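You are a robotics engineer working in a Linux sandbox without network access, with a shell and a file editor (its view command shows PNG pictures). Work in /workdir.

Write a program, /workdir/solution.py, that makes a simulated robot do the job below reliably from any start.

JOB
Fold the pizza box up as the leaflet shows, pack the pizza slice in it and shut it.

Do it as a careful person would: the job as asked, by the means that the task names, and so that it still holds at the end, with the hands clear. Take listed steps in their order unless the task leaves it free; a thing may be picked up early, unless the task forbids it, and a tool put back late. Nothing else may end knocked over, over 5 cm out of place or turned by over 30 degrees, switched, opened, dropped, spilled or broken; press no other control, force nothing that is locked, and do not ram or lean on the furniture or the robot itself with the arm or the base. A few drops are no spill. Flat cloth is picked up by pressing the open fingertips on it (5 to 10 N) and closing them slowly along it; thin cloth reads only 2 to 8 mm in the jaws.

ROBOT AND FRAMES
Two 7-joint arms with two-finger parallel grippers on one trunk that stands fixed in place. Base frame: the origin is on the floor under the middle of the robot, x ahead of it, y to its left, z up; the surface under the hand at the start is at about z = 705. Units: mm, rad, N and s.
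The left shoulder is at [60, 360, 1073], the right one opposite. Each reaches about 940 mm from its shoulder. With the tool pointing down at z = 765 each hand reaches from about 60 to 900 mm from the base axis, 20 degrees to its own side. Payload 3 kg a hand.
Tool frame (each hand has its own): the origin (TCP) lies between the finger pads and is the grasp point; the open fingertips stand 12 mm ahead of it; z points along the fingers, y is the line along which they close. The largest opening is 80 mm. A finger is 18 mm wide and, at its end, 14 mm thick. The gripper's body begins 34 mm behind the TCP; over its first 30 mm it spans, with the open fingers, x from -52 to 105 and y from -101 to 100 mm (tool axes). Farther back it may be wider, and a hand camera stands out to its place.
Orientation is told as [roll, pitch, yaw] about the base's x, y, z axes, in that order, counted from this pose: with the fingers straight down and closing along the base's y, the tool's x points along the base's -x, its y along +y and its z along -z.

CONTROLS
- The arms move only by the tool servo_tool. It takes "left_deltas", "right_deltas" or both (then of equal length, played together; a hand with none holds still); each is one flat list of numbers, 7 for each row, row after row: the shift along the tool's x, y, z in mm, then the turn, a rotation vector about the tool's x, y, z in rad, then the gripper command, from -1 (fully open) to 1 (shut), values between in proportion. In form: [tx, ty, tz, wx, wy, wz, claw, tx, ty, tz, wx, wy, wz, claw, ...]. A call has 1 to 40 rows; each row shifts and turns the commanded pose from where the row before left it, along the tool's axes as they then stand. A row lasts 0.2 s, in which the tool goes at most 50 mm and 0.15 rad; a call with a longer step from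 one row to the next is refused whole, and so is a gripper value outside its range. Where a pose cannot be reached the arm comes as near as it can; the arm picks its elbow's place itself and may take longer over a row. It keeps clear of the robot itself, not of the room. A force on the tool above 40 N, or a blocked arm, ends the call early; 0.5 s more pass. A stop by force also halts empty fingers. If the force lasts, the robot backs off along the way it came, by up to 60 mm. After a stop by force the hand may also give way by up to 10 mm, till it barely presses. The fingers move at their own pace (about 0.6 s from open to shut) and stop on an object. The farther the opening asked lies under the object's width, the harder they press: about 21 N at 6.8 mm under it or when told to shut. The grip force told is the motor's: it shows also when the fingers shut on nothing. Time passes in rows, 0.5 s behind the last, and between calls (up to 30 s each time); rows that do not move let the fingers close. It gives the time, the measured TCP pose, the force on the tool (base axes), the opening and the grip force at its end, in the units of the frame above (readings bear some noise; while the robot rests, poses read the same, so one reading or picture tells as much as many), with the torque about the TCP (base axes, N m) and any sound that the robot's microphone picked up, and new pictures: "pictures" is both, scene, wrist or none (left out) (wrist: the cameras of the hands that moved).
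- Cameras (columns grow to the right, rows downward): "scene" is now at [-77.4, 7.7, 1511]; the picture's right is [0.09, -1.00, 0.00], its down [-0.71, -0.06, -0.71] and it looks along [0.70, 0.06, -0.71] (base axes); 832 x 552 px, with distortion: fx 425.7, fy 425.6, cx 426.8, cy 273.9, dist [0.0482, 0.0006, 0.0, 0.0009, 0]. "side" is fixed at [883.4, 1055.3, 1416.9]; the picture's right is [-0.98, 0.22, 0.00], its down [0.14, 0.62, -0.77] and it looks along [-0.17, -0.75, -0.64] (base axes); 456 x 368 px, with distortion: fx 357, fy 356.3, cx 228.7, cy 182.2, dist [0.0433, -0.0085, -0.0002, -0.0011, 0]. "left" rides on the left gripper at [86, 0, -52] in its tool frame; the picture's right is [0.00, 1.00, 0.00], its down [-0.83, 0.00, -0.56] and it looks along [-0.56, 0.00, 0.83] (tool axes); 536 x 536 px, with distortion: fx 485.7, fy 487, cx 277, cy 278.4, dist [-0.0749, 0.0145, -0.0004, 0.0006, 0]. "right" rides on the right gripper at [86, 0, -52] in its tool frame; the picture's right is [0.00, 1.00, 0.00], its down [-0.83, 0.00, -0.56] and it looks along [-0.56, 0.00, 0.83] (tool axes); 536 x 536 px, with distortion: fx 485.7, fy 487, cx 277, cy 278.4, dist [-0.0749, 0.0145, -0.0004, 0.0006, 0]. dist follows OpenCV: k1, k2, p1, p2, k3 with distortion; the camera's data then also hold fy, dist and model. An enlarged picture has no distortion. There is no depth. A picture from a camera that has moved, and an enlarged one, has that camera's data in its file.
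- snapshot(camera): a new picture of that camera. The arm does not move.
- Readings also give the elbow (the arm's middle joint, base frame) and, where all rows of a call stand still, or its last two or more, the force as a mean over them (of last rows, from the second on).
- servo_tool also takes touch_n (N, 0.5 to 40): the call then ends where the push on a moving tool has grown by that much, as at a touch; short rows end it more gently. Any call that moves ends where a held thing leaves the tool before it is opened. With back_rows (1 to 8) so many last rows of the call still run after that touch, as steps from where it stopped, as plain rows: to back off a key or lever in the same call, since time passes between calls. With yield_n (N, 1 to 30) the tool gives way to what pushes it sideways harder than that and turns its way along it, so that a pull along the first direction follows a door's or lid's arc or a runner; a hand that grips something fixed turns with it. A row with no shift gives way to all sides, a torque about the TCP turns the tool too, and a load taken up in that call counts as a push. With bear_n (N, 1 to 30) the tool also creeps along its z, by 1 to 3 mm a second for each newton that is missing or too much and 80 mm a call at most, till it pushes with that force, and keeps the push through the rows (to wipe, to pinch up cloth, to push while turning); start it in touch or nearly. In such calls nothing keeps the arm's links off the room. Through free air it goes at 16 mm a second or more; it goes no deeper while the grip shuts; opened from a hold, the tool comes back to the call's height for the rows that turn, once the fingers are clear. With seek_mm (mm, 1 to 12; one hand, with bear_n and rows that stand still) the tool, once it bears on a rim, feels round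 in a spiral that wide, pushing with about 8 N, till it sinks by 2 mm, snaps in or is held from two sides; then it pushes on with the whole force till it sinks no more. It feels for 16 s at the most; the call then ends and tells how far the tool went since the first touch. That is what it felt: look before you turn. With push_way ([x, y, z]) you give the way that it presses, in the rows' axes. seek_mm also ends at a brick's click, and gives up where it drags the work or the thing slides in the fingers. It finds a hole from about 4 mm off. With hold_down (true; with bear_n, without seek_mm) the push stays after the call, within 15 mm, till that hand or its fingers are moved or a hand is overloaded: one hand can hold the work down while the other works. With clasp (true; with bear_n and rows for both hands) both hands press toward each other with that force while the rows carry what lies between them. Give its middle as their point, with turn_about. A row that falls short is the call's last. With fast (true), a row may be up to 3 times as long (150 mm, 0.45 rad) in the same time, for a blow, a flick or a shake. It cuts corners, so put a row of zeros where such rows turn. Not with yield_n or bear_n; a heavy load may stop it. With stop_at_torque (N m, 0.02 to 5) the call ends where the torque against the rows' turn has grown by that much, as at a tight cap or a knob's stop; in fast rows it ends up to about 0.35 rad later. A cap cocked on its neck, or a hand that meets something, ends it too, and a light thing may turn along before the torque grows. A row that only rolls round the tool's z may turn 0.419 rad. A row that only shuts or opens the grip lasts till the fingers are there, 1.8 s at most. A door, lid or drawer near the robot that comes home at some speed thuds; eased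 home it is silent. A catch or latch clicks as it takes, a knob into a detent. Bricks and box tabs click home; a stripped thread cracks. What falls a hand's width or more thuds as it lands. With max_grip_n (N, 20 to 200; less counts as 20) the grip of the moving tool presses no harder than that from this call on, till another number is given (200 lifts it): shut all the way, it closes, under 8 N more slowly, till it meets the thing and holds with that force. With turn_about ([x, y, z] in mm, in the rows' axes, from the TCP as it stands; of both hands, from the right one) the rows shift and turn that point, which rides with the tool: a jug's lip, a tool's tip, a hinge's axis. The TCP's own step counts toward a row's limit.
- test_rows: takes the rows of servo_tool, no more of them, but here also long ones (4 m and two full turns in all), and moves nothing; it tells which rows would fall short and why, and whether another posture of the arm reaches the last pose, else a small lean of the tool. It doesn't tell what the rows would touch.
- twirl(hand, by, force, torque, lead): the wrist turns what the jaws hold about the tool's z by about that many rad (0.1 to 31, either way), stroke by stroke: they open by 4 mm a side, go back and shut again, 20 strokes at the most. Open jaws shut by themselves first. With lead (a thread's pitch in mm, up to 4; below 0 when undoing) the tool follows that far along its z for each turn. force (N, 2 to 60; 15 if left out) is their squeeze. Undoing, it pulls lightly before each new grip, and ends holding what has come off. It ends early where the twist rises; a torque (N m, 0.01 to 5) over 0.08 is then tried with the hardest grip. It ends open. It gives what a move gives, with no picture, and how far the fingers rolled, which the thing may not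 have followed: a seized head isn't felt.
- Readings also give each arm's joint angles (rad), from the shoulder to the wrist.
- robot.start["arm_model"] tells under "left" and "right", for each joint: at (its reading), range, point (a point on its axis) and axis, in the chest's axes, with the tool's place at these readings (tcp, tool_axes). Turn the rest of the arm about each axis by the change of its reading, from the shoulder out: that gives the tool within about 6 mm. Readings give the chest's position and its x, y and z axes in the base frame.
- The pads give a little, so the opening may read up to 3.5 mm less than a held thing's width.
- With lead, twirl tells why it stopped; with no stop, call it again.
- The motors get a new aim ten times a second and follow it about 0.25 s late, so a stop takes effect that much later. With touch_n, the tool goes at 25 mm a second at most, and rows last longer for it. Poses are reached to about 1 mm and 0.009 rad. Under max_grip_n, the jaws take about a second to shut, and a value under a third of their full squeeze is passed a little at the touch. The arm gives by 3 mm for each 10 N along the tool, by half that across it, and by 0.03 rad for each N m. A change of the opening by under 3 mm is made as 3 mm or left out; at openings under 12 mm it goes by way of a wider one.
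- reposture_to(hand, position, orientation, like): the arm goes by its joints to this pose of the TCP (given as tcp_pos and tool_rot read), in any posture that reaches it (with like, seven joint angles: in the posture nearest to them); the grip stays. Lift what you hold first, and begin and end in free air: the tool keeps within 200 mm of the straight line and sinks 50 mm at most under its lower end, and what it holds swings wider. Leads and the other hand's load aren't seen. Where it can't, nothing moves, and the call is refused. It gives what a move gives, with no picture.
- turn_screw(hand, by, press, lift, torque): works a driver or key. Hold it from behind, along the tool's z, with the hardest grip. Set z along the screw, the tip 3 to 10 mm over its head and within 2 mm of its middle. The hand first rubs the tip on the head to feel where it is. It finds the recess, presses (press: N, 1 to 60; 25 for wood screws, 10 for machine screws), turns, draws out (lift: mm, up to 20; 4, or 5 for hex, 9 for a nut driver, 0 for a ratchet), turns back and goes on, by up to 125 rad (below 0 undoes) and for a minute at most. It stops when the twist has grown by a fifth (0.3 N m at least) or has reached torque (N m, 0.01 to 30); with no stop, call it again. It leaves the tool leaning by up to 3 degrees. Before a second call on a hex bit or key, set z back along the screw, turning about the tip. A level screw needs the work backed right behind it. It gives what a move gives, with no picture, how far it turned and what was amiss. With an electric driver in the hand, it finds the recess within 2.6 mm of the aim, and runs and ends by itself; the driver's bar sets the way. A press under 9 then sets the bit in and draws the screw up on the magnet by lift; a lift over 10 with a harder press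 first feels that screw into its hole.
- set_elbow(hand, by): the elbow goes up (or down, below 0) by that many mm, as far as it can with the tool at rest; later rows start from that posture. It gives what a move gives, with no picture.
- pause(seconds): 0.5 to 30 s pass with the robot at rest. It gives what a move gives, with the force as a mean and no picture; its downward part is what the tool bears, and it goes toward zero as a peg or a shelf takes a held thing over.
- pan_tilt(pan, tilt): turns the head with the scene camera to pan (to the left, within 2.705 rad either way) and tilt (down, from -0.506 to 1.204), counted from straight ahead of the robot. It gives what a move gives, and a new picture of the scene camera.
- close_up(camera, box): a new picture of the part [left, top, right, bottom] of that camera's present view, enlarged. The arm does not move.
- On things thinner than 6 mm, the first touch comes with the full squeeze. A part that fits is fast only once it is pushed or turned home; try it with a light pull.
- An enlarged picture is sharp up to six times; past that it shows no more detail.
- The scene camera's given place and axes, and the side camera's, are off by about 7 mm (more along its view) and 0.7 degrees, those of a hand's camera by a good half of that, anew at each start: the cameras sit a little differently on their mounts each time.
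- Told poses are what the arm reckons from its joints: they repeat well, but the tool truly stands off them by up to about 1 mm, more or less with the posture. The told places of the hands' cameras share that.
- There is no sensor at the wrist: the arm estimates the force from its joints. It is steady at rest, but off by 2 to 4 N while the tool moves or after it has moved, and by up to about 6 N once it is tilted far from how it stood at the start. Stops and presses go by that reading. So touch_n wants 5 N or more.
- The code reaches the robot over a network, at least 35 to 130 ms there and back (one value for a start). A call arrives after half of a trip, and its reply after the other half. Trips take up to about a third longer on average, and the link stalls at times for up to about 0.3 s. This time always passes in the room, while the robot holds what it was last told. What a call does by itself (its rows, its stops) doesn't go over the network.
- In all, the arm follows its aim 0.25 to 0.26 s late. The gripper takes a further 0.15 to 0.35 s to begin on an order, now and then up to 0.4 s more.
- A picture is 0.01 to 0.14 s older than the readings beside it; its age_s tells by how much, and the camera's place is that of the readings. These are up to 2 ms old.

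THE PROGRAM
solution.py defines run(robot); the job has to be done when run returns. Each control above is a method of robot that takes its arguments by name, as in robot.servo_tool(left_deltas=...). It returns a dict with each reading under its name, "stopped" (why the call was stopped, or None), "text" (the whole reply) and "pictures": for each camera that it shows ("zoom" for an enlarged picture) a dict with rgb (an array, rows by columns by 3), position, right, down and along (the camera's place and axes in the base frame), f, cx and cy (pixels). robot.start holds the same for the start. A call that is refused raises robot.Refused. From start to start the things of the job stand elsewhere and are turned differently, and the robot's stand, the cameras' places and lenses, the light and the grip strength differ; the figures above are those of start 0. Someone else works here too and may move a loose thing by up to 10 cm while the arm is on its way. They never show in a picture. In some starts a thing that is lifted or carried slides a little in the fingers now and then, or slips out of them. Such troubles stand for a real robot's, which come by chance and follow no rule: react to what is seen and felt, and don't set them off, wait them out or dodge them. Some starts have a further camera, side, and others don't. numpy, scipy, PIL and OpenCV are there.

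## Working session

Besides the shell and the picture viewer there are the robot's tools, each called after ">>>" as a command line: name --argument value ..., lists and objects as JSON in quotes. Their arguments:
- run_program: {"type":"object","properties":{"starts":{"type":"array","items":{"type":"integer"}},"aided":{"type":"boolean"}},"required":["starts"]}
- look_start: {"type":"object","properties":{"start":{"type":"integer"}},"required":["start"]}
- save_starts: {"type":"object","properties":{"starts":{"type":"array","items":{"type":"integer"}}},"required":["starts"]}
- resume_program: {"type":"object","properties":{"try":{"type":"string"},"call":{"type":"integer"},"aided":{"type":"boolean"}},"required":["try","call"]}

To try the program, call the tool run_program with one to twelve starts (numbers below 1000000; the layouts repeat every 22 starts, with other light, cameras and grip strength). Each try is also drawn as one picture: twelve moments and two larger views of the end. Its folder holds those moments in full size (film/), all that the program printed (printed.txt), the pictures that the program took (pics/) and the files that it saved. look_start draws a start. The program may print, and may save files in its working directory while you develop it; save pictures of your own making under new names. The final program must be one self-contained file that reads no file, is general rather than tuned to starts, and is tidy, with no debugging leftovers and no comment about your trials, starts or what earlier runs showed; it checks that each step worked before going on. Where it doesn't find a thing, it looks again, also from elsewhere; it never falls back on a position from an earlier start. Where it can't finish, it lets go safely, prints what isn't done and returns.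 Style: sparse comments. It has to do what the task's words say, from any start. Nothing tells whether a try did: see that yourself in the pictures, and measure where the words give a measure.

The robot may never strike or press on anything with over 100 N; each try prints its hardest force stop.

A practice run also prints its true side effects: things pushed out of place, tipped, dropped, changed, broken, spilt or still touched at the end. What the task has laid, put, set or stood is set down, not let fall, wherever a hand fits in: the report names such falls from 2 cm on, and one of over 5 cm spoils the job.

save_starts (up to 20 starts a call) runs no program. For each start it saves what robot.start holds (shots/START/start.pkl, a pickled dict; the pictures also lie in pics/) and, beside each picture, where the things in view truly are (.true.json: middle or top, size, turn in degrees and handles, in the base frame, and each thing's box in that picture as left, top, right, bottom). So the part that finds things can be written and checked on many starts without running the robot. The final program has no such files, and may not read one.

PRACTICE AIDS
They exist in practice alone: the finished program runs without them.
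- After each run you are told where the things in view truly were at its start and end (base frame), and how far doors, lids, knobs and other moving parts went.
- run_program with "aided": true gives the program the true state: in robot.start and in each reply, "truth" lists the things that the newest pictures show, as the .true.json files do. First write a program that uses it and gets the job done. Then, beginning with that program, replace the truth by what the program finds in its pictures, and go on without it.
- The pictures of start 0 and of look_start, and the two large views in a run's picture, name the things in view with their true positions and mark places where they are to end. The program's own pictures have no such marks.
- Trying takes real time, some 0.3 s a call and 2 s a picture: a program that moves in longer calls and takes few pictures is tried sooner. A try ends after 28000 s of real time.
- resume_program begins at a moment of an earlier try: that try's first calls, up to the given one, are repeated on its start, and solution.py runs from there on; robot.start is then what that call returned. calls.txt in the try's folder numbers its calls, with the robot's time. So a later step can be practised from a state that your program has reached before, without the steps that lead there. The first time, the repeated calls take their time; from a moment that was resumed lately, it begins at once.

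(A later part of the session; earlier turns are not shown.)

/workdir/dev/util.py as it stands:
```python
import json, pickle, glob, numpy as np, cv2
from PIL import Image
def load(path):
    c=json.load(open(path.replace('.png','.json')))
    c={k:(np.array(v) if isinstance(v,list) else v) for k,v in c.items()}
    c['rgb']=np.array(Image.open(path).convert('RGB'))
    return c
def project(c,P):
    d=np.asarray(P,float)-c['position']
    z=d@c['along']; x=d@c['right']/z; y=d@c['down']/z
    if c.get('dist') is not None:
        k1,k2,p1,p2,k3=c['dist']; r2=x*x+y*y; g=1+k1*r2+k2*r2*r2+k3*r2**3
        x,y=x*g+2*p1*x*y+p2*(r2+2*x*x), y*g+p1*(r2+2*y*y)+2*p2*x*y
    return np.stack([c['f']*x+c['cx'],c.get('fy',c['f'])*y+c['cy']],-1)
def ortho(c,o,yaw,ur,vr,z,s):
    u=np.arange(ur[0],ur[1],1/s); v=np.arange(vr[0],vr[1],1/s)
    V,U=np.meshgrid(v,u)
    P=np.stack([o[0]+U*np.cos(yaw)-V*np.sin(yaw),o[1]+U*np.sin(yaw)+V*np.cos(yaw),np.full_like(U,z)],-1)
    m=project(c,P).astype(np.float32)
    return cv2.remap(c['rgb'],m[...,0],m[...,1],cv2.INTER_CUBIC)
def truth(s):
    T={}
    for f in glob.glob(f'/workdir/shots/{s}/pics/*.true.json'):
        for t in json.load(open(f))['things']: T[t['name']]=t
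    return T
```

```bash
cd /workdir; cat src/d_job.py
```

```text
# ---------------------------------------------------------------- the job

MIDDLE = vec(650, 150, 0)

# name: point on the crease, way to the free edge, length, the tool's axes for prying and for pushing
EDGES = {
    'near': (vec(-76.5, -35, 0), -U, 59.3, ori(-90, 5, 2), ori(-90, 0, 2)),
    'far': (vec(76.5, -35, 0), U, 59.3, ori(-90, -5, 2), ori(-90, 0, 2)),
    'top': (vec(0, -136.5, 0), -V, 61, ori(0, 0, 5), ori(90, 0, -10)),
    'near_wing': (vec(-72, 234, 0), -U, 50.5, ori(-90, 5, 5), ori(-90, 0, 5)),
    'far_wing': (vec(72, 234, 0), U, 50.5, ori(-90, -5, 5), ori(-90, 0, 5)),
    'flap': (vec(0, 271, 0), V, 49.5, ori(0, 0, -5), ori(-90, 0, 10))}

# hand, point on the card, the tool's axes, opening
ON_INNER = 'right', vec(0, -168, 3), ori(90, 0, -15), OPEN
ON_INNER_END = 'right', vec(0, -182, 3), ori(90, 0, -18), OPEN
ON_LID = 'left', vec(0, 160, 3), ori(-90, 0, 24), OPEN
OVER_TRAY = 'right', vec(0, 152, 3), ori(90, 0, -25), 44
ON_WALL = 'right', vec(86, -66, 62), ori(90, 0, -28), OPEN

# hand, the v looked at, the tool's yaw and lean
FROM_BEHIND = 'left', 90, -90, 0
FROM_FRONT = 'right', -60, 90, 0
AT_LID = 'left', 240, -90, 0
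AT_FLAP = 'left', 245, 0, 12
AT_BACK = 'left', 150, 0, 12
AT_TRAY = 'right', 0, 0, 14
AT_INNER = 'right', -95, 0, 12
HAND_BODY = vec(*[(x, y, z) for x in (-40, 40) for y in (-105, 105) for z in (-30, -260)])
BACK_CREASE = vec(0, 74.1, 1.5)
SLICE_WIDTH = 35.3


def roomiest(yaws, spare):
    """The pose of the box that leaves the most to spare; spare(spot) lists the margins in mm."""
    x, y, yaw = np.meshgrid(np.arange(450, 780, 5.0), np.arange(-100, 350, 5.0), yaws)

    def spot(u, v):
        return x + 1j * y + (u + 1j * v) * np.exp(1j * np.radians(yaw))

    best = (np.exp(-np.array(spare(spot)) / 12).sum(0) + 0.003 * np.abs(yaw)).argmin()
    return vec(x.flat[best], y.flat[best], yaw.flat[best])


def tray_place(plate, edge):
    """Where both hands reach the sides and ears, clear of the plate."""
    left, right, plate = (complex(*p) for p in (SHOULDER['left'], SHOULDER['right'], plate))
    return roomiest(np.arange(-15, 11, 2.5), lambda spot: [
        780 - abs(spot(47, -38) - right), 780 - abs(spot(146, -35) - left), abs(spot(-150, -35) - left) - 320,
        *[abs(spot(*p) - plate) - 95 for p in ((-72, -200), (72, -200), (0, -240))],
        abs(spot(0, -290) - plate) - 75, spot(0, 0).imag - 125, 825 - abs(spot(0, 63) - right),
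        *[spot(-62, v).real - edge for v in (-182, 160)]])


def lid_place(plate, edge):
    """Where the right hand can hold the lid down while the left one reaches its wings."""
    left, right, plate = (complex(*p) for p in (SHOULDER['left'], SHOULDER['right'], plate))
    return roomiest([5], lambda spot: [
        820 - abs(spot(-13, 152) - right), 780 - abs(spot(86, -66) - right), abs(spot(-130, 234) - left) - 330,
        *[abs(spot(u, -76) - plate) - 115 for u in (-77, 0, 77)], spot(0, 0).imag - max(plate.imag + 100, 30),
        *[spot(*p).real - edge for p in ((-80, -74), (-80, 74), (-60, 234))], edge + 210 - spot(0, 0).real])


class Job(Rig):

    def __init__(self, robot):
        super().__init__(robot)
        self.mounts = {hand: np.zeros(6) for hand in HANDS}
        self.folds = dict.fromkeys(PANELS, 0.0)
        self.plate = self.edge = self.holding = self.last_look = None

    def steps(self):
        return [('finding the blank, the plate and the table edge', self.survey),
                ('sliding the blank to where both hands reach', self.place_blank),
                ('the near side', lambda: self.fold_side('near')),
                ('the far side', lambda: self.fold_side('far')),
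                ('the far back ear', lambda: self.fold_ear('far_back', ON_INNER_END, -90, 138)),
                ('the near back ear', lambda: self.fold_ear('near_back', ON_INNER_END, -90, 138)),
                ('the near front ear', lambda: self.fold_ear('near_front', ON_LID, 90, 145)),
                ('the far front ear', lambda: self.fold_ear('far_front', ON_LID, 90, 145)),
                ('the front wall', self.raise_front),
                ('the inner wall', self.roll_inner),
                ('moving the tray to where both hands reach', self.place_tray),
                ('the near wing', lambda: self.fold_wing('near_wing')),
                ('the far wing', lambda: self.fold_wing('far_wing')),
                ('the flap', self.fold_flap),
                ('the back wall', self.raise_back),
                ('packing the slice', self.pack),
                ('shutting the lid', self.shut)]

    # ------------------------------------------------------------ looking

    def view(self, hand):
        view = View(self.robot.snapshot(camera=hand)['pictures'][hand], hand, self.mounts[hand])
        if self.holding and self.holding[0] != hand:
            other = self.measured(self.holding[0])
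            view.hide(other.place + HAND_BODY @ other.axes.T)
        return view

    def vantage(self, v, yaw, lean, distance=400, pose=None):
        R = turn(0, 0, yaw) @ ori(0, lean)
        return self.at(v * V, R, LENS + distance * GAZE, pose, gap=OPEN)

    def look(self, hand, *where, **how):
        clear = 240 if hand == 'left' and self.folds['back'] else 150
        self.swing(hand, self.vantage(*where, **how), clear)
        return self.view(hand)

    def locate(self, view, unsure=(), span=130):
        """Follow the box from where it was; where that fits badly, search round about."""
        only = sorted(set(PANELS) - family([*unsure, 'back'] if 0 < self.folds['back'] < 80 else unsure))
        pose, quality = fit([view], self.pose, self.folds, only, near=True)
        if quality < 0.85:
            found = search(view, self.pose, self.folds, only, *((24, 5) if self.holding else (span, 35)))
            if found[1] > max(quality + 0.1, 0.55):
                pose, quality = found
        if quality > 0.35:
            self.pose = pose
        return quality > 0.35 or bool(self.holding)

    def see(self, lookout, **limits):
        """Find the box anew, and the angle of each named panel, up to its limit."""
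        self.last_look = lookout, limits
        hand, v, yaw, lean = lookout
        for aside, distance in ((0, 400), (20, 480), (-20, 480)):
            view = self.look(hand, v, yaw + aside, lean, distance)
            if self.locate(view, [name for name in limits if self.folds[name] > 45]):
                break
        else:
            raise Trouble('the box is not to be seen')
        for name, limit in limits.items():
            self.folds[name] = read_angle(view, self.pose, self.folds, name, np.arange(limit, -1, -2.0))
        return view

    def survey(self):
        self.pose = MIDDLE
        if not self.locate(self.view('left'), span=170):
            self.see(FROM_BEHIND)
        self.plate = self.edge = None
        for x, y in ((540, -170), (470, -150), (640, -230), (620, -90)):
            view = self.look('right', 0, 0, 19, 420, pose=(x, y, 0))
            piece = find_slice(view, PLATE_FLOOR)
            if self.plate is None and piece is not None:
                self.plate = find_plate(view, piece)
            if self.plate is not None:
                self.edge = find_table_edge(view, self.plate)
            if self.edge:
                return
        raise Trouble('the plate or the edge of the table is not to be seen')

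    def calibrate(self):
        """Work out how the cameras sit on the hands, from views of the blank from three sides."""
        views = [self.look(*lookout) for lookout in (
            ('left', 170, 60, 0), ('left', 130, -15, 12), FROM_BEHIND,
            ('right', -110, -45, 12), ('right', -70, 15, 12), FROM_FRONT)]
        mounts = dict(self.mounts)
        pose, quality = fit(views, self.pose, self.folds, PANELS, mounts)
        if quality < 0.5:
            raise Trouble('the views of the blank do not agree')
        self.pose, self.mounts = pose, mounts

    # ------------------------------------------------------------ holding and shifting

    def hold(self, spot, force):
        """One hand keeps the card down; the hand that did so before stays till it is needed."""
        hand, point, R, gap = spot
        if self.holding is not spot:
            self.press(hand, point, R, force, gap)
        elif abs(self.force(hand)[2] - force) > 7:
            self.bear_down(hand, force, True)
        self.holding = spot

    def slide(self, goal):
        spots = {'left': (vec(0, 215, 3), ori(-90)), 'right': (vec(-45, -100, 3), ori(0, -15))}
        for hand, (point, R) in spots.items():
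            self.press(hand, point, R, 8, gap=0, stay=False)
        change = 1.08 * (goal - self.pose)  # the fingertips slip a little on the card
        count = int(max(np.hypot(*change[:2]) + 4 * abs(change[2]), 12) // 12)
        poses = [self.pose + change * i / count for i in range(1, count + 1)]
        ways = {hand: [self.at(vec(*point[:2], self.tip(hand)[2]), R, pose=pose) for pose in poses]
                for hand, (point, R) in spots.items()}
        self.pose = goal
        self.play(ways, bear_n=8)
        self.swing('right', self.vantage(*FROM_FRONT[1:]))

    def place_blank(self):
        goal = tray_place(self.plate, self.edge)
        for _ in range(4):
            self.see(FROM_BEHIND)
            if np.hypot(*(goal - self.pose)[:2]) < 12 and abs(goal[2] - self.pose[2]) < 3:
                return self.calibrate()
            self.slide(goal)
        raise Trouble('the blank does not follow the hands')

    def place_tray(self):
        self.holding = None
        self.see(FROM_BEHIND)
        goal = lid_place(self.plate, self.edge)
        wall = vec(0, -70.6, 26)
        self.pinch('right', self.at(wall, ori(0)), 30, (7, 11))
        self.pose = goal
        self.move('right', self.at(wall + 0.5 * Z, ori(0), step=12), self.at(wall, ori(0)))
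        self.let_go('right', 24, 70)
        self.see(AT_LID)
        if np.hypot(*(goal - self.pose)[:2]) > 15 or abs(goal[2] - self.pose[2]) > 6:
            raise Trouble('the tray did not follow the hand')

    # ------------------------------------------------------------ folding

    def pry(self, hand, name, to=65):
        """Raise a flat panel by the friction of the shut fingers on its edge."""
        crease, way, length, R, _ = EDGES[name]
        face = vec(0, -14 * np.sign(R[:, 1] @ way), 12)

        def at(r, z, step=40):
            return self.at(crease + r * way + z * Z, R, face, gap=0, step=step)

        self.swing(hand, at(length + 10, 80), 100)
        self.move(hand, at(length + 7, 10, 25), at(length + 6, -3, 2))
        z = floor = self.tip(hand, face)[2]
        self.move(hand, at(length + 6, z, 1.5), at(length + 3, z, 1.5))
        idle = self.force(hand) @ way
        for r in length - np.arange(0, 20, 1.5):
            z -= max(0, self.tip(hand, face)[2] - floor - 0.3)
            self.move(hand, at(r, z, 1.5))
            if self.force(hand) @ way - idle > 9:
                break
        arm = length - 3
        self.move(hand, *[at(r - arm * (1 - cos(t)), z + arm * sin(t), 1.5 if t <= 10 else 2.5)
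                          for t in range(5, to + 1, 5)])
        self.move(hand, *[at((length + 4) * cos(t), (length + 4) * sin(t), 10)
                          for t in np.linspace(to - 10, 30, 4)], at(length + 15, 32))
        self.folds[name] = 0.45 * to

    def push(self, hand, name, to, seconds, force=0):
        """Bend a raised panel well past upright and keep it there; card springs back by two fifths."""
        crease, way, length, _, R = EDGES[name]
        start = min(self.folds[name], 30)
        depth = min(length / 4, length * sin(start) - 8)
        side = -np.round(R.T @ way)

        def at(r, t, out=0, step=40):
            touch = 9.5 * side + TIP - depth * Z
            if t > 108:
                touch, r = 6 * side + TIP, r - 1.05 * depth
            radial, normal = way * cos(t) + Z * sin(t), Z * cos(t) - way * sin(t)
            return self.at(crease + r * radial + 1.5 * (Z - normal) + out * way, R, touch, gap=0, step=step)

        self.swing(hand, at(length, start + 15, 30), 90)
        self.move(hand, at(length, start + 15, 30, 15), at(length, start, 12, 10))
        self.move(hand, *[at(length - 1, t, step=5) for t in np.linspace(start, to, 16)])
        if force:
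            self.bear(hand, force, 15)
        self.pause(seconds)
        self.folds[name] = rest = 0.6 * (to + force / 2)
        self.move(hand, *[at(length, t, step=8) for t in np.linspace(to, rest - 15, 7)],
                  at(length, rest - 15, 20))

    def stand_up(self, name, lookout, least, *pushing):
        """Pry a panel off the table if it still lies there, then push it over."""
        if self.folds[name] < 16:
            self.pry(lookout[0], name)
            self.expect(name, lookout, 16)
        self.push(lookout[0], name, *pushing)
        self.expect(name, lookout, least)

    def expect(self, name, lookout, least):
        self.see(lookout, **{name: self.folds[name]})
        if self.folds[name] < least:
            raise Trouble(f'the panel has stayed at {self.folds[name]:.0f} degrees')

    def fold_side(self, name):
        self.hold(ON_INNER, 25)
        self.stand_up(name, FROM_BEHIND, 81, 135, 6, 24)
        self.folds.update({name + '_front': -11, name + '_back': -11})  # bent out by the floor

    def fold_ear(self, name, held_at, yaw, to):
        self.hold(held_at, 12)
        hand = 'left' if held_at[0] == 'right' else 'right'
        side, hinge = PANELS[name][:2]
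        grip = vec(*np.sign(hinge) * (127.5, 114.7), 1.5)
        held = placed(name, {side: 90})[0].T @ ori(yaw)

        def at(angle, upright=89):
            R, t = placed(name, {side: upright, name: angle})
            return self.at(R @ grip + t, R @ held, TCP)

        start, rest = self.folds[name], 0.6 * to
        self.pinch(hand, at(start, self.folds[side]), 40)
        self.move(hand, at(start), *map(at, np.linspace(start, to, 20)))
        self.pause(8)
        self.folds[name] = rest
        self.move(hand, *map(at, np.linspace(to, rest, 8)), at(rest, self.folds[side]))
        self.let_go(hand, 24)

    def raise_front(self):
        """Stand the inner wall up, then pull the front wall up by it."""
        self.hold(ON_LID, 22)
        if not self.folds['top']:
            self.see(AT_INNER)
        self.stand_up('top', AT_INNER, 60, 140, 8)
        held = placed('inner', {'top': 90})[0].T @ ori(0)

        def at(front, slope, step=40):
            R, t = placed('inner', {'front': front, 'top': (slope - front) / 2, 'inner': (slope - front) / 2})
            return self.at(R @ vec(0, -190, 1.5) + t, R @ held, TCP, step=step)

        self.pinch('right', at(0, 78), 40)
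        self.move('right', *[at(93 * s, 78 + 34 * s, 5) for s in np.linspace(0, 1, 13)])
        self.pause(8)
        self.folds.update(front=50, top=29, inner=29)
        self.move('right', *[at(front, 112) for front in np.linspace(93, 55, 5)])
        self.let_go('right', 40, 40)

    def roll_inner(self):
        """One finger backs the front wall while the other rolls the inner wall down into the slots."""
        self.hold(ON_LID, 22)

        def at(v, z, lean, gap, step=40):
            return self.at(vec(0, v, z), ori(0, 0, -lean), vec(0, -gap / 2, 12), gap=gap, step=step)

        self.swing('right', at(-180, 110, 40, 45), 130)
        self.move('right', at(-165, 58, 40, 45, 20), max_grip_n=200)
        for v, z, lean in ((-122, 41, 42), (-98, 43, 46), (-77, 45, 46), (-76.5, 52, 20), (-76.5, 55, 0)):
            self.move('right', at(v, z, lean, 45, 5), may_slip=True)
        for force in (10, 15):
            self.bear('right', force, may_slip=True)
        self.move('right', self.aim['right'].but(up=9), may_slip=True)
        self.sync('right')
        self.move('right', *[at(-76, 22, 0, gap) for gap in range(42, 17, -3)],
                  *[at(-76, 22, 0, 20).but(gap=0)] * 4, may_slip=True)
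        for _ in range(7):  # rocking walks the tabs over the floor
            gap = self.gap('right')
            if gap < 10.5:
                break
            self.move('right', *[at(-76, 22, lean, max(gap - 2 - i / 3, 9.4)).but(gap=0) for i, lean in
                                 enumerate((2, 4, 6, 8, 10, 12, 12, 12, 9, 6, 3, 0, 0, 0))], may_slip=True)
        else:
            raise Trouble('the inner wall does not go home')
        self.move('right', *[at(-77, 22, 0, 13)] * 5, may_slip=True)
        self.bear('right', 22, may_slip=True)
        self.move('right', self.aim['right'].but(up=12, gap=24, step=4), may_slip=True)
        self.swing('right', self.at(vec(0, -90, 120), ori(0), gap=30), 110)
        if not self.clicks:
            raise Trouble('the tabs did not click')
        self.folds.update(near=89, far=89, near_front=90, far_front=90, front=90, top=90, inner=90)

    def fold_wing(self, name):
        self.hold(OVER_TRAY, 24)
        self.stand_up(name, AT_LID, 86, 160, 8)

    def fold_flap(self):
        """The flap stays short of square: it is what wedges the lid shut."""
        self.hold(OVER_TRAY, 24)
        self.stand_up('flap', AT_FLAP, 56, 115, 6)

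    def lid_slope(self):
        R, t = placed('lid', self.folds)
        _, v, z = R @ vec(0, 271, 1.5) + t - BACK_CREASE
        return np.degrees(np.arctan2(z, v))

    def behind_lid(self, u, slope, out, R, tool, step):
        """An open hand at the lid's far edge, where that has turned about the back crease."""
        point = BACK_CREASE + u * U + 197 * (V * cos(slope) + Z * sin(slope)) + out * V
        return self.at(point, R, tool, gap=OPEN, step=step)

    def hoist_lid(self):
        """Lift the lid by a wing, so that it stays high enough for a finger to get under it."""
        wing, start = self.folds['near_wing'], self.folds['back']
        held = placed('near_wing', {'near_wing': 90})[0].T @ ori(-90, 0, 3)

        def at(back):
            R, t = placed('near_wing', {'near_wing': wing - back / 8, 'back': back})
            return self.at(R @ vec(-109, 212, 1.5) + t, turn(-back / 3, 0, 0) @ R @ held, TCP, step=8)

        self.pinch('left', at(start), 30)
        self.move('left', *map(at, np.linspace(start, 60, 13)))
        self.pause(5)
        self.folds.update(back=17, lid=6)
        self.move('left', *map(at, np.linspace(60, 24, 5)))
        self.let_go('left', 30)

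    def raise_back(self):
        self.swivel.update(left=20, right=50)
        self.swing('left', self.vantage(*AT_LID[1:]), 240)
        self.hold(ON_WALL, 18)
        if self.folds['back'] < 10:
            self.hoist_lid()
            self.expect('back', AT_BACK, 10)

        def at(slope, out=0, step=8):
            R = ori(-90, 0, np.interp(slope, (20, 85), (30, 20)))
            return self.behind_lid(86, slope, out, R, vec(-11, 0, 0), step)

        start = max(self.lid_slope() - 10, 10)
        self.swing('left', at(start, 50), 240)
        self.move('left', at(start, 50, 25), at(start, 12, 12), *map(at, np.linspace(start, 91, 13)))
        self.pause(6)
        self.folds.update(back=36, lid=8)
        self.move('left', *[at(slope, step=15) for slope in np.linspace(91, 38, 5)], at(36, 40, 40))
        self.expect('back', AT_BACK, 24)

    # ------------------------------------------------------------ packing and shutting

    def packed(self):
        piece = find_slice(self.see(AT_TRAY), 3)
        if piece is None:
            return False
        B, o = frame(self.pose)
        corners = (on_table(piece, vec((-51, 0, 0), (51, 25, 0), (51, -25, 0))) - o) @ B
        return bool((np.abs(corners[:, :2]) < 74).all())

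    def slice_floor(self, piece):
        return PLATE_FLOOR if np.linalg.norm(piece[:2] - self.plate) < 60 else 0

    def seek_slice(self):
        for dx, dy, distance in ((0, 0, 340), (-60, 0, 460), (-60, -110, 440), (-60, 110, 440)):
            view = self.look('right', 0, 0, 12, distance, pose=(*self.plate + (dx, dy), 0))
            piece = find_slice(view, PLATE_FLOOR)
            if piece is not None:
                plate = find_plate(view, piece)
                self.plate = self.plate if plate is None else plate
                return piece
        raise Trouble('the slice is not to be seen')

    def take_slice(self):
        """Close softly on the slice, once it has been seen to lie still under the hand."""
        piece = self.seek_slice()
        for _ in range(4):
            floor, facing = self.slice_floor(piece), 0 if cos(piece[2]) > -0.2 else 180
            grip = self.at(vec(8, 0, floor + 30), ori(facing), TCP, piece, gap=SLICE_WIDTH + 16)
            self.swing('right', grip.but(up=70), 100)
            seen = find_slice(self.view('right'), floor)
            if seen is not None and np.hypot(*(seen - piece)[:2]) < 3 and abs(sin(seen[2] - piece[2])) < 0.05:
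                break
            piece = self.seek_slice() if seen is None else seen
        else:
            raise Trouble('the slice does not lie still')
        self.move('right', grip.but(step=20), max_grip_n=20)
        self.move('right', grip.but(gap=SLICE_WIDTH + 7))
        self.move('right', grip.but(gap=SLICE_WIDTH - 4.5))
        if self.now['right_gripper_force'] < 1.2:
            raise Trouble('the jaws closed beside the slice')
        return grip.but(gap=None), facing

    def set_down(self, place):
        self.move('right', place.but(up=10, step=15), place.but(step=4))
        self.move('right', place.but(gap=SLICE_WIDTH + 11))
        self.move('right', place.but(up=90, step=20))

    def pack(self):
        self.holding = None
        self.swivel['right'] = 30
        view = self.look(*AT_FLAP)
        if self.packed():
            return
        watched = agreement(view, self.pose, self.folds)
        grip, facing = self.take_slice()
        place = self.at(vec(8 * cos(facing), 3, 33.5), ori(facing), TCP)
        self.move('right', grip.but(up=20, step=7), grip.but(up=72, step=15), place.but(up=74, step=20))
        if agreement(self.view('left'), self.pose, self.folds) < 0.5 * watched:
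            self.move('right', grip.but(up=72, step=20))
            self.set_down(grip)
            raise Trouble('the box has been moved')
        self.set_down(place)
        if not self.packed():
            raise Trouble('the slice is not in the box')

    def shut(self):
        self.hold(ON_WALL, 18)

        def behind(slope, out=0, step=8):
            R = ori(0, 0, np.interp(slope, (40, 85), (42, 36)))
            return self.behind_lid(0, slope, out, R, vec(0, -57, 0), step)

        def on_lid(lid, r):
            (Q, t), R = placed('lid', {'back': 90, 'lid': lid}), ori(0, 0, 37)
            point = Q @ vec(0, 133 + r, -7 * abs(R[:, 1] @ Q[:, 2])) + t
            return self.at(point, R, vec(0, -47, 12), step=4)

        def astride(lid, step=40):
            """One fingertip behind the back wall, the other on the lid."""
            return self.at(vec(0, 76.3, 48), ori(0, 0, 10 + 0.94 * (90 - lid)), vec(0, 40, 11.5), step=step)

        def on_flap(lid, flap, r, off=0, step=40):
            (Q, t), R = placed('flap', {'back': 90, 'lid': lid, 'flap': flap}), ori(90, 0, -40)
            return self.at(Q @ vec(0, 271 + r, -off - 8 * abs(R[:, 0] @ Q[:, 2])) + t, R, gap=0, step=step)

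        start = self.lid_slope() - 13
        self.swing('left', behind(start, 40), 240)
        self.move('left', behind(start, 15, 25), *map(behind, np.linspace(start, 85, 7)))
        self.move('left', *[on_lid(*x) for x in ((0, 110), (15, 90), (30, 79), (43, 79))])
        self.holding = None
        self.move('right', self.at(vec(86, -74, 76), ori(90, 0, -28), step=5),
                  self.at(vec(86, -125, 100), ori(90, 0, -35), step=15),
                  self.at(vec(0, -135, 140), ori(90, 0, -40), gap=0, step=20))
        self.sync('right')
        self.move('left', on_lid(52, 79), astride(61, 4))
        self.move('right', on_flap(61, 52, 35, 10, 15),
                  *[on_flap(61, flap, 35, step=4) for flap in np.linspace(52, 116, 8)])
        for lid, flap, r in ((65, 115, 33), (68, 114, 29), (72, 109, 22), (75, 105, 16)):
            self.play({'left': [astride(lid)] * 2, 'right': [on_flap(lid, flap, r)] * 2})
        self.move('right', on_flap(75, 105, 16, 20, 5), self.at(vec(0, -130, 130), ori(90, 0, -30), step=20))
        self.move('left', *map(astride, np.linspace(75, 91, 9)))
        self.pause(8)
        self.folds.update(back=88, lid=92, flap=88, near_wing=90, far_wing=90)
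        last = self.aim['left']
        away = frame(self.pose)[0] @ V
        self.move('left', Aim(last.place + 4 * away + 15 * Z, last.axes, step=3),
                  Aim(last.place + 10 * away + 120 * Z, last.axes, step=20))
        self.swing('right', self.vantage(*FROM_FRONT[1:]))
        self.pause(3)
        self.expect('lid', FROM_BEHIND, 86)

    # ------------------------------------------------------------ when a step fails

    def free_hands(self):
        """Let go of what is pinched and lift both hands clear."""
        self.holding = None
        for hand in HANDS:
            self.sync(hand)
            if self.now[hand + '_gripper_force'] > 1 and self.gap(hand) > 1:
                self.move(hand, self.aim[hand].but(gap=min(self.gap(hand) + 14, OPEN)), may_slip=True)
        self.play({hand: [self.aim[hand].but(up=30, step=8), self.aim[hand].but(up=30).at_least(250)]
                   for hand in HANDS}, may_slip=True)
        self.strained.update(HANDS)

    def recover(self):
        self.free_hands()
        if self.last_look:
            for hand, *where in (FROM_FRONT, FROM_BEHIND):
                self.swing(hand, self.vantage(*where))
            lookout, limits = self.last_look
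            self.see(lookout, **limits)


def attempt(job, step, tries=4):
    for i in range(tries):
        try:
            if i:
                job.recover()
            step()
            return True
        except (Trouble, job.robot.Refused) as trouble:
            print(f'  {trouble}')
    return False


def run(robot):
    job = Job(robot)
    steps = job.steps()
    for i, (name, step) in enumerate(steps):
        if not attempt(job, step):
            try:
                job.free_hands()
            except (Trouble, robot.Refused) as trouble:
                print(f'  {trouble}')
            print('Not done:', '; '.join(name for name, _ in steps[i:]))
            return
    print('The box is folded, packed and shut.')
```

```bash
cd /workdir; for s in 47 61 64; do echo "== $s"; awk '/STEP 14/{c++} c>=1' runs/049_start$s/trace.txt | cut -c1-190 | head -42; done; grep -h "^14 " runs/049_start{47,61,64}/states.txt | cut -c1-30
```

```text
== 47
STEP 14
248 643.2 serv swing<raise_back l tip -0.7,378.6,267.4 F 0.2,-1.1,0.7 g 79.7 @578.0,102.6,4.7 
249 644.8 repo keep_elbow<swing @578.0,102.6,4.7 
250 646.5 serv swing<press r tip -1.4,151.5,121.0 F -2.9,-0.2,-2.2 g 43.5 @575.6,101.2,4.8 
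251 648.5 serv swing<press r tip 85.5,-65.3,166.4 F -1.2,1.2,-0.7 g 79.4 @575.6,101.2,4.9 
252 649.9 repo keep_elbow<swing @575.6,101.2,4.9 
253 651.4 repo keep_elbow<swing @575.6,101.2,4.9 
254 653.5 serv press<hold r tip 85.0,-66.5,67.2 F -0.1,0.7,-1.2 g 79.4 @575.6,101.2,4.8 
255 655.7 serv bear<bear_down r tip 85.3,-66.1,64.7 F -4.7,-2.0,17.1 g 80.0 @575.8,101.2,4.9 
256 658.0 serv swing<pinch l tip -68.2,211.9,96.9 F -0.8,-1.1,0.2 g 31.7 @575.8,101.2,4.9 
257 661.6 serv pinch<hoist_lid l tip -67.6,212.7,25.2 F -2.1,-0.2,-0.3 g 2.9 top=90 inner=90 @576.8,101.6,4.7 
258 662.9 serv pinch<hoist_lid l tip -68.0,212.5,25.4 F -0.7,-0.8,-0.1 g 2.9 @576.8,101.5,4.7 
259 668.7 serv hoist_lid<raise_back l tip -70.8,118.8,128.1 F 1.5,-1.5,-0.2 g 2.9 near_wing=89 lid=19 near_back=86 back=45 far_back=86 @577.0,101.2,4.8 
260 674.3 paus pause<hoist_lid @577.2,101.4,5.0 
261 677.6 serv hoist_lid<raise_back l tip -68.3,187.1,78.6 F 2.0,-4.9,-0.6 g 2.9 near_wing=92 lid=11 near_back=82 back=17 far_back=81 @577.4,102.4,4.6 
262 679.8 serv let_go<hoist_lid l tip -68.6,188.0,128.4 F -0.0,-0.3,0.7 g 29.8 lid=9 @577.4,102.4,4.6 
263 683.4 serv swing<look l tip -78.7,149.9,290.3 F 0.8,-0.7,0.4 g 80.0 @577.4,102.4,4.6 
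264  snap view<view @577.4,102.4,4.6 
  SEE back=17/19 (-2.3,2.6,0.1 q0.9)
265 688.1 serv swing<raise_back l tip 86.0,320.1,230.6 F -1.2,1.1,0.1 g 80.0 @577.4,102.4,4.6 
266 696.7 serv raise_back<g l tip 87.1,156.6,166.4 F -0.3,0.8,-0.4 g 80.0 lid=33 far_back=86 back=43 @577.4,102.4,4.6 
267 699.6 serv raise_back<g l tip 87.3,75.6,182.8 F 1.3,0.3,0.7 g 80.0 lid=34 far_back=88 back=68 @577.4,102.4,4.6 
268 706.2 paus pause<raise_back @577.6,102.4,4.6 
269 710.8 serv raise_back<g l tip 87.6,276.5,101.8 F 0.1,0.3,0.3 g 80.0 lid=15 far_back=84 back=31 near_back=84 @577.6,102.4,4.6 
270 714.9 serv swing<look l tip -79.1,148.2,288.7 F 0.7,0.0,0.0 g 80.0 @577.6,102.4,4.6 
271  snap view<view @577.6,102.4,4.6 
  SEE back=36/35 (-2.3,2.0,0.1 q0.9)
STEP 15
272 716.6 serv swing<look l tip -79.3,243.6,289.4 F 2.0,-2.4,0.0 g 80.0 @577.6,102.4,4.6 
273  snap view<view @577.6,102.4,4.6 
274 718.2 serv swing<look r tip 83.8,-65.1,128.7 F -0.3,1.4,-1.8 g 79.4 top=91 @576.6,102.0,4.4 
275 721.9 serv swing<look r tip -69.6,-1.0,293.3 F 0.6,0.8,-1.7 g 79.4 @576.6,102.0,4.4 
276  snap view<view @576.6,102.0,4.4 
  SEE  (-1.6,0.7,0.4 q1.0)
277 724.5 serv swing<look r tip -15.5,-231.8,235.3 F 0.4,-0.1,-1.1 g 79.4 @576.6,102.0,4.4 
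278 726.0 repo keep_elbow<swing @576.6,102.0,4.4 
279  snap view<view @576.6,102.0,4.4 
280 727.9 serv swing<take_slice r tip 45.4,-234.1,93.9 F -1.3,0.8,0.1 g 51.5 @576.6,102.0,4.4 
281  snap view<view @576.6,102.0,4.4 
282 729.5 serv take_slice<pack r tip 45.8,-233.4,23.1 F -0.2,2.9,0.3 g 51.5 @576.6,102.0,4.4 
283 730.8 serv take_slice<pack r tip 45.5,-233.7,23.0 F -0.4,2.3,0.3 g 42.2 @576.6,102.0,4.4 
284 732.2 serv take_slice<pack r tip 45.6,-233.7,23.2 F -0.3,2.4,0.6 g 31.4 @576.6,102.0,4.4 
== 61
STEP 14
282 678.5 serv swing<raise_back l tip 0.3,378.6,268.1 F 1.0,-2.0,1.0 g 80.0 @633.8,75.9,4.4 
283 679.5 repo keep_elbow<swing @633.8,75.9,4.4 
284 681.1 repo keep_elbow<swing @633.8,75.9,4.4 
285 682.8 serv swing<press r tip -1.7,153.8,120.9 F 0.0,-3.8,-1.9 g 43.5 @632.1,75.0,4.5 
286 685.5 serv swing<press r tip 86.2,-64.3,167.1 F 0.2,-4.3,-1.9 g 79.5 @632.1,75.0,4.5 
287 686.8 repo keep_elbow<swing @632.1,75.0,4.5 
288 688.3 repo keep_elbow<swing @632.1,75.0,4.5 
289 690.3 serv press<hold r tip 85.9,-66.7,66.2 F -1.8,-3.3,-2.4 g 79.5 @632.1,75.0,4.5 
290 692.4 serv bear<bear_down r tip 86.1,-66.7,64.9 F -6.7,-4.2,18.2 g 80.0 @632.1,75.0,4.5 
291 694.6 serv swing<pinch l tip -69.5,211.0,96.3 F 1.0,0.4,2.0 g 30.4 @632.1,75.0,4.5 
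292 696.9 serv pinch<hoist_lid l tip -68.9,211.6,25.1 F 0.5,-1.3,1.1 g 2.9 near_wing=96 @632.2,75.0,4.5 
293 698.1 serv pinch<hoist_lid l tip -68.7,211.7,25.1 F 0.6,-1.0,1.1 g 2.9 @632.4,75.0,4.5 
294 703.6 serv hoist_lid<raise_back l tip -73.3,120.4,128.4 F -1.3,4.7,-1.3 g 2.9 near_wing=88 lid=39 back=24 @633.0,74.4,5.5 
295 709.2 paus pause<hoist_lid lid=33 back=32 @633.0,75.6,5.5 
296 712.4 serv hoist_lid<raise_back l tip -69.2,187.0,78.9 F 1.3,-5.3,1.1 g 2.9 near_wing=92 lid=19 back=8 @634.0,78.0,4.6 
297 714.3 serv let_go<hoist_lid l tip -70.5,187.9,128.4 F -0.4,-0.7,-1.9 g 29.8 lid=14 @634.0,78.0,4.6 
298 717.9 serv swing<look l tip -79.2,149.6,290.1 F 1.5,-0.3,-0.8 g 79.8 @634.0,78.0,4.6 
299  snap view<view @634.0,78.0,4.6 
  SEE back=15/14 (-2.1,-1.2,-0.4 q0.9)
300 721.5 serv swing<raise_back l tip 86.1,321.3,229.4 F -0.1,-1.6,0.9 g 79.8 @633.8,77.6,4.8 
301 730.1 serv raise_back<g l tip 85.7,159.4,165.0 F 1.5,0.3,-1.7 g 79.8 lid=53 back=22 @633.8,77.2,4.6 
302 732.9 serv raise_back<g l tip 85.4,77.5,181.3 F 1.2,1.3,0.5 g 79.8 flap=70 lid=71 far_back=82 @633.8,77.6,4.8 
303 739.4 paus pause<raise_back @633.8,77.4,4.8 
304 743.8 serv raise_back<g l tip 85.8,277.6,100.1 F 2.0,-2.2,1.3 g 79.8 flap=67 lid=29 far_back=80 @633.6,77.2,4.4 
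305 747.8 serv swing<look l tip -79.5,150.0,288.8 F 1.3,0.0,-0.7 g 79.8 back=5 @633.8,77.2,4.6 
306  snap view<view @633.8,77.2,4.6 
  SEE back=18/20 (-2.5,0.0,-0.5 q0.8)
307 750.3 serv free_hands<recover l tip -78.9,149.5,318.5 F 0.8,0.0,-1.9 g 79.8 r tip 82.6,-67.1,227.7 F -0.2,-3.3,-2.1 g 79.5 @633.2,77.0,4.4 
308 751.4 serv swing<recover r tip 82.7,-67.2,253.0 F -0.8,-4.7,-1.9 g 79.5 @633.0,77.0,4.5 
309 753.1 serv swing<recover r tip 0.0,-197.9,267.6 F -1.7,-0.6,-1.3 g 79.5 @633.0,77.0,4.5 
310 754.3 repo keep_elbow<swing @633.0,77.0,4.5 
311 755.4 serv swing<recover l tip -78.7,149.7,343.8 F -0.1,0.1,-2.2 g 79.8 @633.0,77.0,4.5 
312 759.5 serv swing<recover l tip -0.7,228.9,267.9 F 1.9,-2.1,0.7 g 79.8 @633.3,76.9,4.3 
313 762.9 serv swing<look l tip -80.0,149.6,290.9 F 1.9,0.7,0.1 g 79.8 @633.3,76.9,4.3 
314  snap view<view @633.3,76.9,4.3 
  SEE back=18/20 (-2.3,0.4,-0.2 q0.8)
STEP 14
315 766.4 serv swing<raise_back l tip -0.8,377.6,268.0 F 0.2,-2.1,0.2 g 79.8 @633.0,77.0,4.5 
316 768.9 serv swing<press r tip 85.6,-66.8,166.3 F 0.1,-4.1,-1.6 g 79.5 @633.2,77.0,4.4 
317 770.9 serv press<hold r tip 85.7,-66.6,67.5 F -1.8,-4.4,-0.7 g 79.5 @633.2,77.0,4.4 
318 773.0 serv bear<bear_down r tip 86.3,-66.5,64.5 F -5.4,-6.2,17.8 g 80.0 @633.2,77.0,4.4 
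== 64
STEP 14
267 646.6 serv swing<raise_back l tip -0.4,377.7,267.9 F -0.1,1.3,-1.5 g 79.7 @589.0,75.2,4.8 
268 647.8 repo keep_elbow<swing @589.0,75.2,4.8 
269 650.0 repo keep_elbow<swing @589.0,75.3,4.8 
270 651.8 serv swing<press r tip -3.2,154.1,124.5 F 1.1,0.5,0.6 g 43.4 @587.6,74.8,5.0 
271 654.0 serv swing<press r tip 86.5,-67.3,165.2 F 0.2,-0.7,0.0 g 79.4 @587.6,74.8,5.0 
272 655.2 repo keep_elbow<swing @587.6,74.8,5.0 
273 656.7 repo keep_elbow<swing @587.6,74.8,5.0 
274 658.7 serv press<hold r tip 85.8,-65.0,66.4 F 0.7,-1.8,1.3 g 79.7 @587.6,74.8,5.0 
275 660.9 serv bear<bear_down r tip 85.8,-64.7,65.2 F -4.7,-0.8,18.0 g 79.9 @587.6,74.8,5.0 
276 663.1 serv swing<pinch l tip -68.8,211.5,97.3 F -0.2,-0.8,0.1 g 29.8 @587.8,74.8,5.0 
277 666.8 serv pinch<hoist_lid l tip -68.6,212.2,26.2 F -3.4,2.6,1.7 g 2.9 near_wing=97 @588.7,74.6,4.8 
278 668.0 serv pinch<hoist_lid l tip -68.5,212.2,26.2 F -3.2,2.4,1.6 g 2.9 @588.7,74.6,4.8 
279 673.6 serv hoist_lid<raise_back l tip -71.6,120.3,128.7 F -1.9,4.9,-0.4 g 2.9 near_wing=89 lid=36 back=27 far_back=83 @589.6,75.0,5.2 
280 679.2 paus pause<hoist_lid lid=31 near_back=85 back=34 far_back=85 @589.6,76.0,5.1 
281 682.4 serv hoist_lid<raise_back l tip -68.3,186.7,79.8 F 1.2,-3.5,1.1 g 2.9 near_wing=92 lid=17 near_back=81 back=12 far_back=81 @590.0,77.2,4.8 
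282 684.6 serv let_go<hoist_lid l tip -69.2,188.2,128.8 F 1.8,1.3,-1.7 g 30.0 lid=12 @590.0,77.2,4.8 
283 688.1 serv swing<look l tip -78.2,150.2,290.6 F -0.2,0.1,-1.5 g 79.7 @590.0,77.0,4.6 
284  snap view<view @590.0,77.0,4.6 
  SEE back=15/16 (-1.2,-0.5,-0.3 q0.9)
285 691.9 serv swing<raise_back l tip 85.7,322.5,229.6 F -0.9,1.2,0.0 g 79.7 @590.0,77.0,4.6 
286 700.5 serv raise_back<g l tip 86.8,159.8,165.1 F 0.9,4.1,-2.9 g 79.7 lid=54 back=24 @590.0,77.0,4.6 
287 703.3 serv raise_back<g l tip 87.1,78.6,182.9 F -1.4,1.9,-3.3 g 79.7 flap=76 lid=64 far_back=83 back=26 near_back=83 @590.0,77.0,4.6 
288 709.9 paus pause<raise_back @590.0,77.0,4.6 
289 714.3 serv raise_back<g l tip 85.9,279.1,101.1 F -0.5,-1.7,-0.5 g 79.7 flap=69 lid=24 far_back=81 near_back=81 back=6 @590.0,76.8,4.6 
290 718.4 serv swing<look l tip -78.8,149.7,290.1 F 0.4,-0.5,-2.9 g 79.7 @590.0,76.8,4.6 
291  snap view<view @590.0,76.8,4.6 
  SEE back=14/18 (-1.3,0.7,-0.3 q0.8)
292 720.8 serv free_hands<recover l tip -78.1,149.1,319.4 F 0.2,1.6,-1.6 g 79.7 r tip 81.6,-65.6,229.8 F -0.5,-1.7,0.1 g 79.4 @588.2,75.8,4.2 
293 722.0 serv swing<recover r tip 81.4,-65.0,255.4 F -0.5,-1.4,-0.8 g 79.4 @588.2,75.8,4.2 
294 723.7 serv swing<recover r tip 0.2,-198.6,267.6 F 1.7,-0.1,0.4 g 79.4 @588.2,75.8,4.2 
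295 725.0 repo keep_elbow<swing @588.2,75.8,4.2 
296 726.2 serv swing<recover l tip -78.2,149.0,344.5 F -1.2,2.3,-2.4 g 79.7 @588.2,75.8,4.2 
297 729.6 serv swing<recover l tip -0.3,228.3,267.4 F 0.5,-1.8,-0.1 g 79.7 @588.2,75.8,4.2 
298 733.0 serv swing<look l tip -79.2,149.2,290.7 F 1.1,2.2,0.5 g 79.7 @588.2,75.8,4.2 
299  snap view<view @588.2,75.8,4.2 
  SEE back=14/18 (-1.3,0.9,-0.2 q0.8)
STEP 14
300 736.5 serv swing<raise_back l tip 0.8,377.8,267.7 F -0.9,1.2,0.6 g 79.7 @588.2,75.8,4.2 
301 738.3 serv swing<press r tip 86.2,-66.7,165.8 F -0.3,-1.0,1.5 g 79.4 @588.2,75.8,4.2 
302 740.3 serv press<hold r tip 86.4,-66.4,67.1 F -0.7,-1.2,1.1 g 79.4 @588.2,75.8,4.2 
303 742.5 serv bear<bear_down r tip 86.7,-66.0,64.9 F -2.2,-1.1,18.2 g 79.9 @588.2,75.8,4.2 
14 247 639.5 {'pose': array([5
14 281 674.9 {'pose': array([6
14 314 762.9 {'pose': array([6
14 332 816.9 {'pose': array([6
14 351 871.1 {'pose': array([6
14 266 643.0 {'pose': array([5
14 299 733.0 {'pose': array([5
14 317 784.7 {'pose': array([5
14 335 838.8 {'pose': array([5
```

```bash
cd /workdir; cat dev/mock2.py | head -150; ls runs/049_start61 | head -20; ls runs/049_start61/pics | wc -l
```

```text
"""python3 dev/mock2.py START... : kinematic dry run of src/*.py; prints the tight margins of each step"""
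import sys,os,types; sys.path.insert(0,'/workdir/dev')
os.environ['OMP_NUM_THREADS']='1'; os.environ['OPENBLAS_NUM_THREADS']='1'
from mock import *
from util import truth
import json
EDGE={0:480,6:535,17:568,21:480}
try: EDGE.update({int(k):v for k,v in json.load(open('/workdir/dev/edges.json')).items()})
except Exception: pass
def dry(start,verbose=False,only=None):
    m=types.ModuleType('sol'); exec(''.join(open(f'/workdir/src/{n}.py').read() for n in('a_model','b_vision','c_rig','d_job')),m.__dict__)
    m.R0=m.DOWN; m.rpy=lambda r:Rot.from_euler('xyz',r).as_matrix()@m.DOWN
    r=Mock(start,m); r.quiet=True; T=truth(start%22); r.plate=np.array(T['pizza plate']['centre'][:2]); b=T['pizza box']; sl=T['pizza slice']
    edge=EDGE.get(start%22,r.plate[0]-210); true=m.vec(*b['centre'][:2],b['yaw']); job=m.Job(r); job.pose=true
    class G:
        a=property(lambda s:job.folds); B=property(lambda s:m.frame(job.pose)[0]); o=property(lambda s:m.frame(job.pose)[1])
    r.g=G(); st=dict(n=0,packed=False,gap=None,seen=0)
    check=r.check; note=r.note
    def note2(k,v,w=''):
        if k not in r.worst or v<r.worst[k][0]:
            f=sys._getframe(); N=[]
            while f:
                if f.f_code.co_filename=='<string>': N.append(f.f_code.co_name)
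                f=f.f_back
            note(k,v,w+'@'+'<'.join([n for n in N if n not in('play','move','<lambda>','stand_up','look')][:2]))
    r.note=note2
    def check2(D):
        check(D)
        for h in r.arm:
            r.note(h[0]+'q13',2.1-np.abs(r.q[h][[0,2]]).max())
            p,R=r.pose[h]; P=box_pts(hand_boxes(r.gap[h]),60)@R.T+p; C,rad=r.arm[h].spheres(r.q[h]); P=np.vstack([P,C]); rad=np.r_[np.zeros(len(P)-len(C)),rad]
            r.note('leaf',(np.maximum(np.maximum(edge+455+0.2*(P[:,2]-705)-P[:,0],P[:,2]-970),130-P[:,1])-rad).min())
            r.note('junk',(np.maximum(np.maximum(edge+260-P[:,0],P[:,2]-903),P[:,1]-(r.plate[1]-200))-rad).min())
    r.check=check2; rep=r.reposture_to
    def rep2(hand,**k):
        q=r.q[hand]; x=rep(hand,**k); st['rep']=st.get('rep','')+hand[0]; r.t+=3
        mid=r.arm[hand].fk((q+r.q[hand])/2)[0]; r.note('dev',30-np.linalg.norm(mid-r.pose[hand][0])); return x
    r.reposture_to=rep2
    if not verbose: r.pts={}
    job.view=lambda h:None
    def locate(view,only=(),span=0):
        if st['seen']<1: job.pose=true
        st['seen']+=1; return True
    job.locate=locate
    m.fit=lambda v,p,*a:(p,1); m.agreement=lambda *a:1
    m.read_angle=lambda v,p,f,n,a:{'near':88,'far':88}.get(n,f[n]) if f[n]>80 else f[n]
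    m.find_slice=lambda v,fl:m.vec(*job.pose[:2],job.pose[2]) if st['packed'] else (None if fl==3 else m.vec(*sl['centre'][:2],sl['yaw']+90))
    m.find_plate=lambda *a:r.plate; m.find_table_edge=lambda *v:edge
    def force(h): st['n']+=1; return (0 if st['n']%5==1 else 99)*m.EDGES[st.get('name','top')][1]
    job.force=force; pry=job.pry
    job.bear_down=lambda *a:None
    def pry2(h,n,*a): st['name']=n; st['n']=0; pry(h,n,*a)
    job.pry=pry2; job.clicks=1; r.start['right_gripper_force']=3
    job.gap=lambda h:9.4 if job.folds['front']>40 and h=='right' else 2.7
    sd=job.set_down
    def sd2(p): sd(p); st['packed']=True
    job.set_down=sd2
    lim={'arms':15,'ltab':8,'rtab':8,'lreach':12,'rreach':12,'llim':4,'rlim':4,'plate':8,'lerr':-1,'rerr':-1,'lhop':-15,'rhop':-15,'leaf':25,'junk':20,'dev':0,'lq13':0,'rq13':0}
    if verbose: lim.update(lbox=4,rbox=4)
    out=[]; poses=[]
    for i,(name,step) in enumerate(job.steps()):
        t0=r.t
        if i==15: pl=r.plate; r.plate=None; job.plate=pl; m.find_plate=lambda *a:pl; r.check=check
        step()
        bad=' '.join(f"{k}={v[0]:.0f}{'('+v[1]+')' if v[1] else ''}" for k,v in sorted(r.worst.items()) if k in lim and v[0]<lim[k]+(10 if verbose and lim[k]>0 else 0))
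        if verbose: print(f'{name[:22]:22s} {r.t-t0:4.0f}s',st.pop('rep',''),bad)
        elif bad: out.append(f'{i}:{bad}')
        if i in(1,10): poses.append(tuple(int(x) for x in job.pose))
        r.worst={}
    print(start,round(edge),*poses,f't={r.t:.0f}',len(st.get('rep','')),'; '.join(out),flush=True)
if __name__=='__main__':
    for s in sys.argv[1:]: dry(int(s),len(sys.argv)==2)
calls.txt
film
film.png
log.txt
pics
printed.txt
solution.py
states.txt
trace.txt
v001.pkl
v003.pkl
v005.pkl
v009.pkl
v013.pkl
v026.pkl
v028.pkl
v030.pkl
v032.pkl
v034.pkl
v036.pkl
162
```

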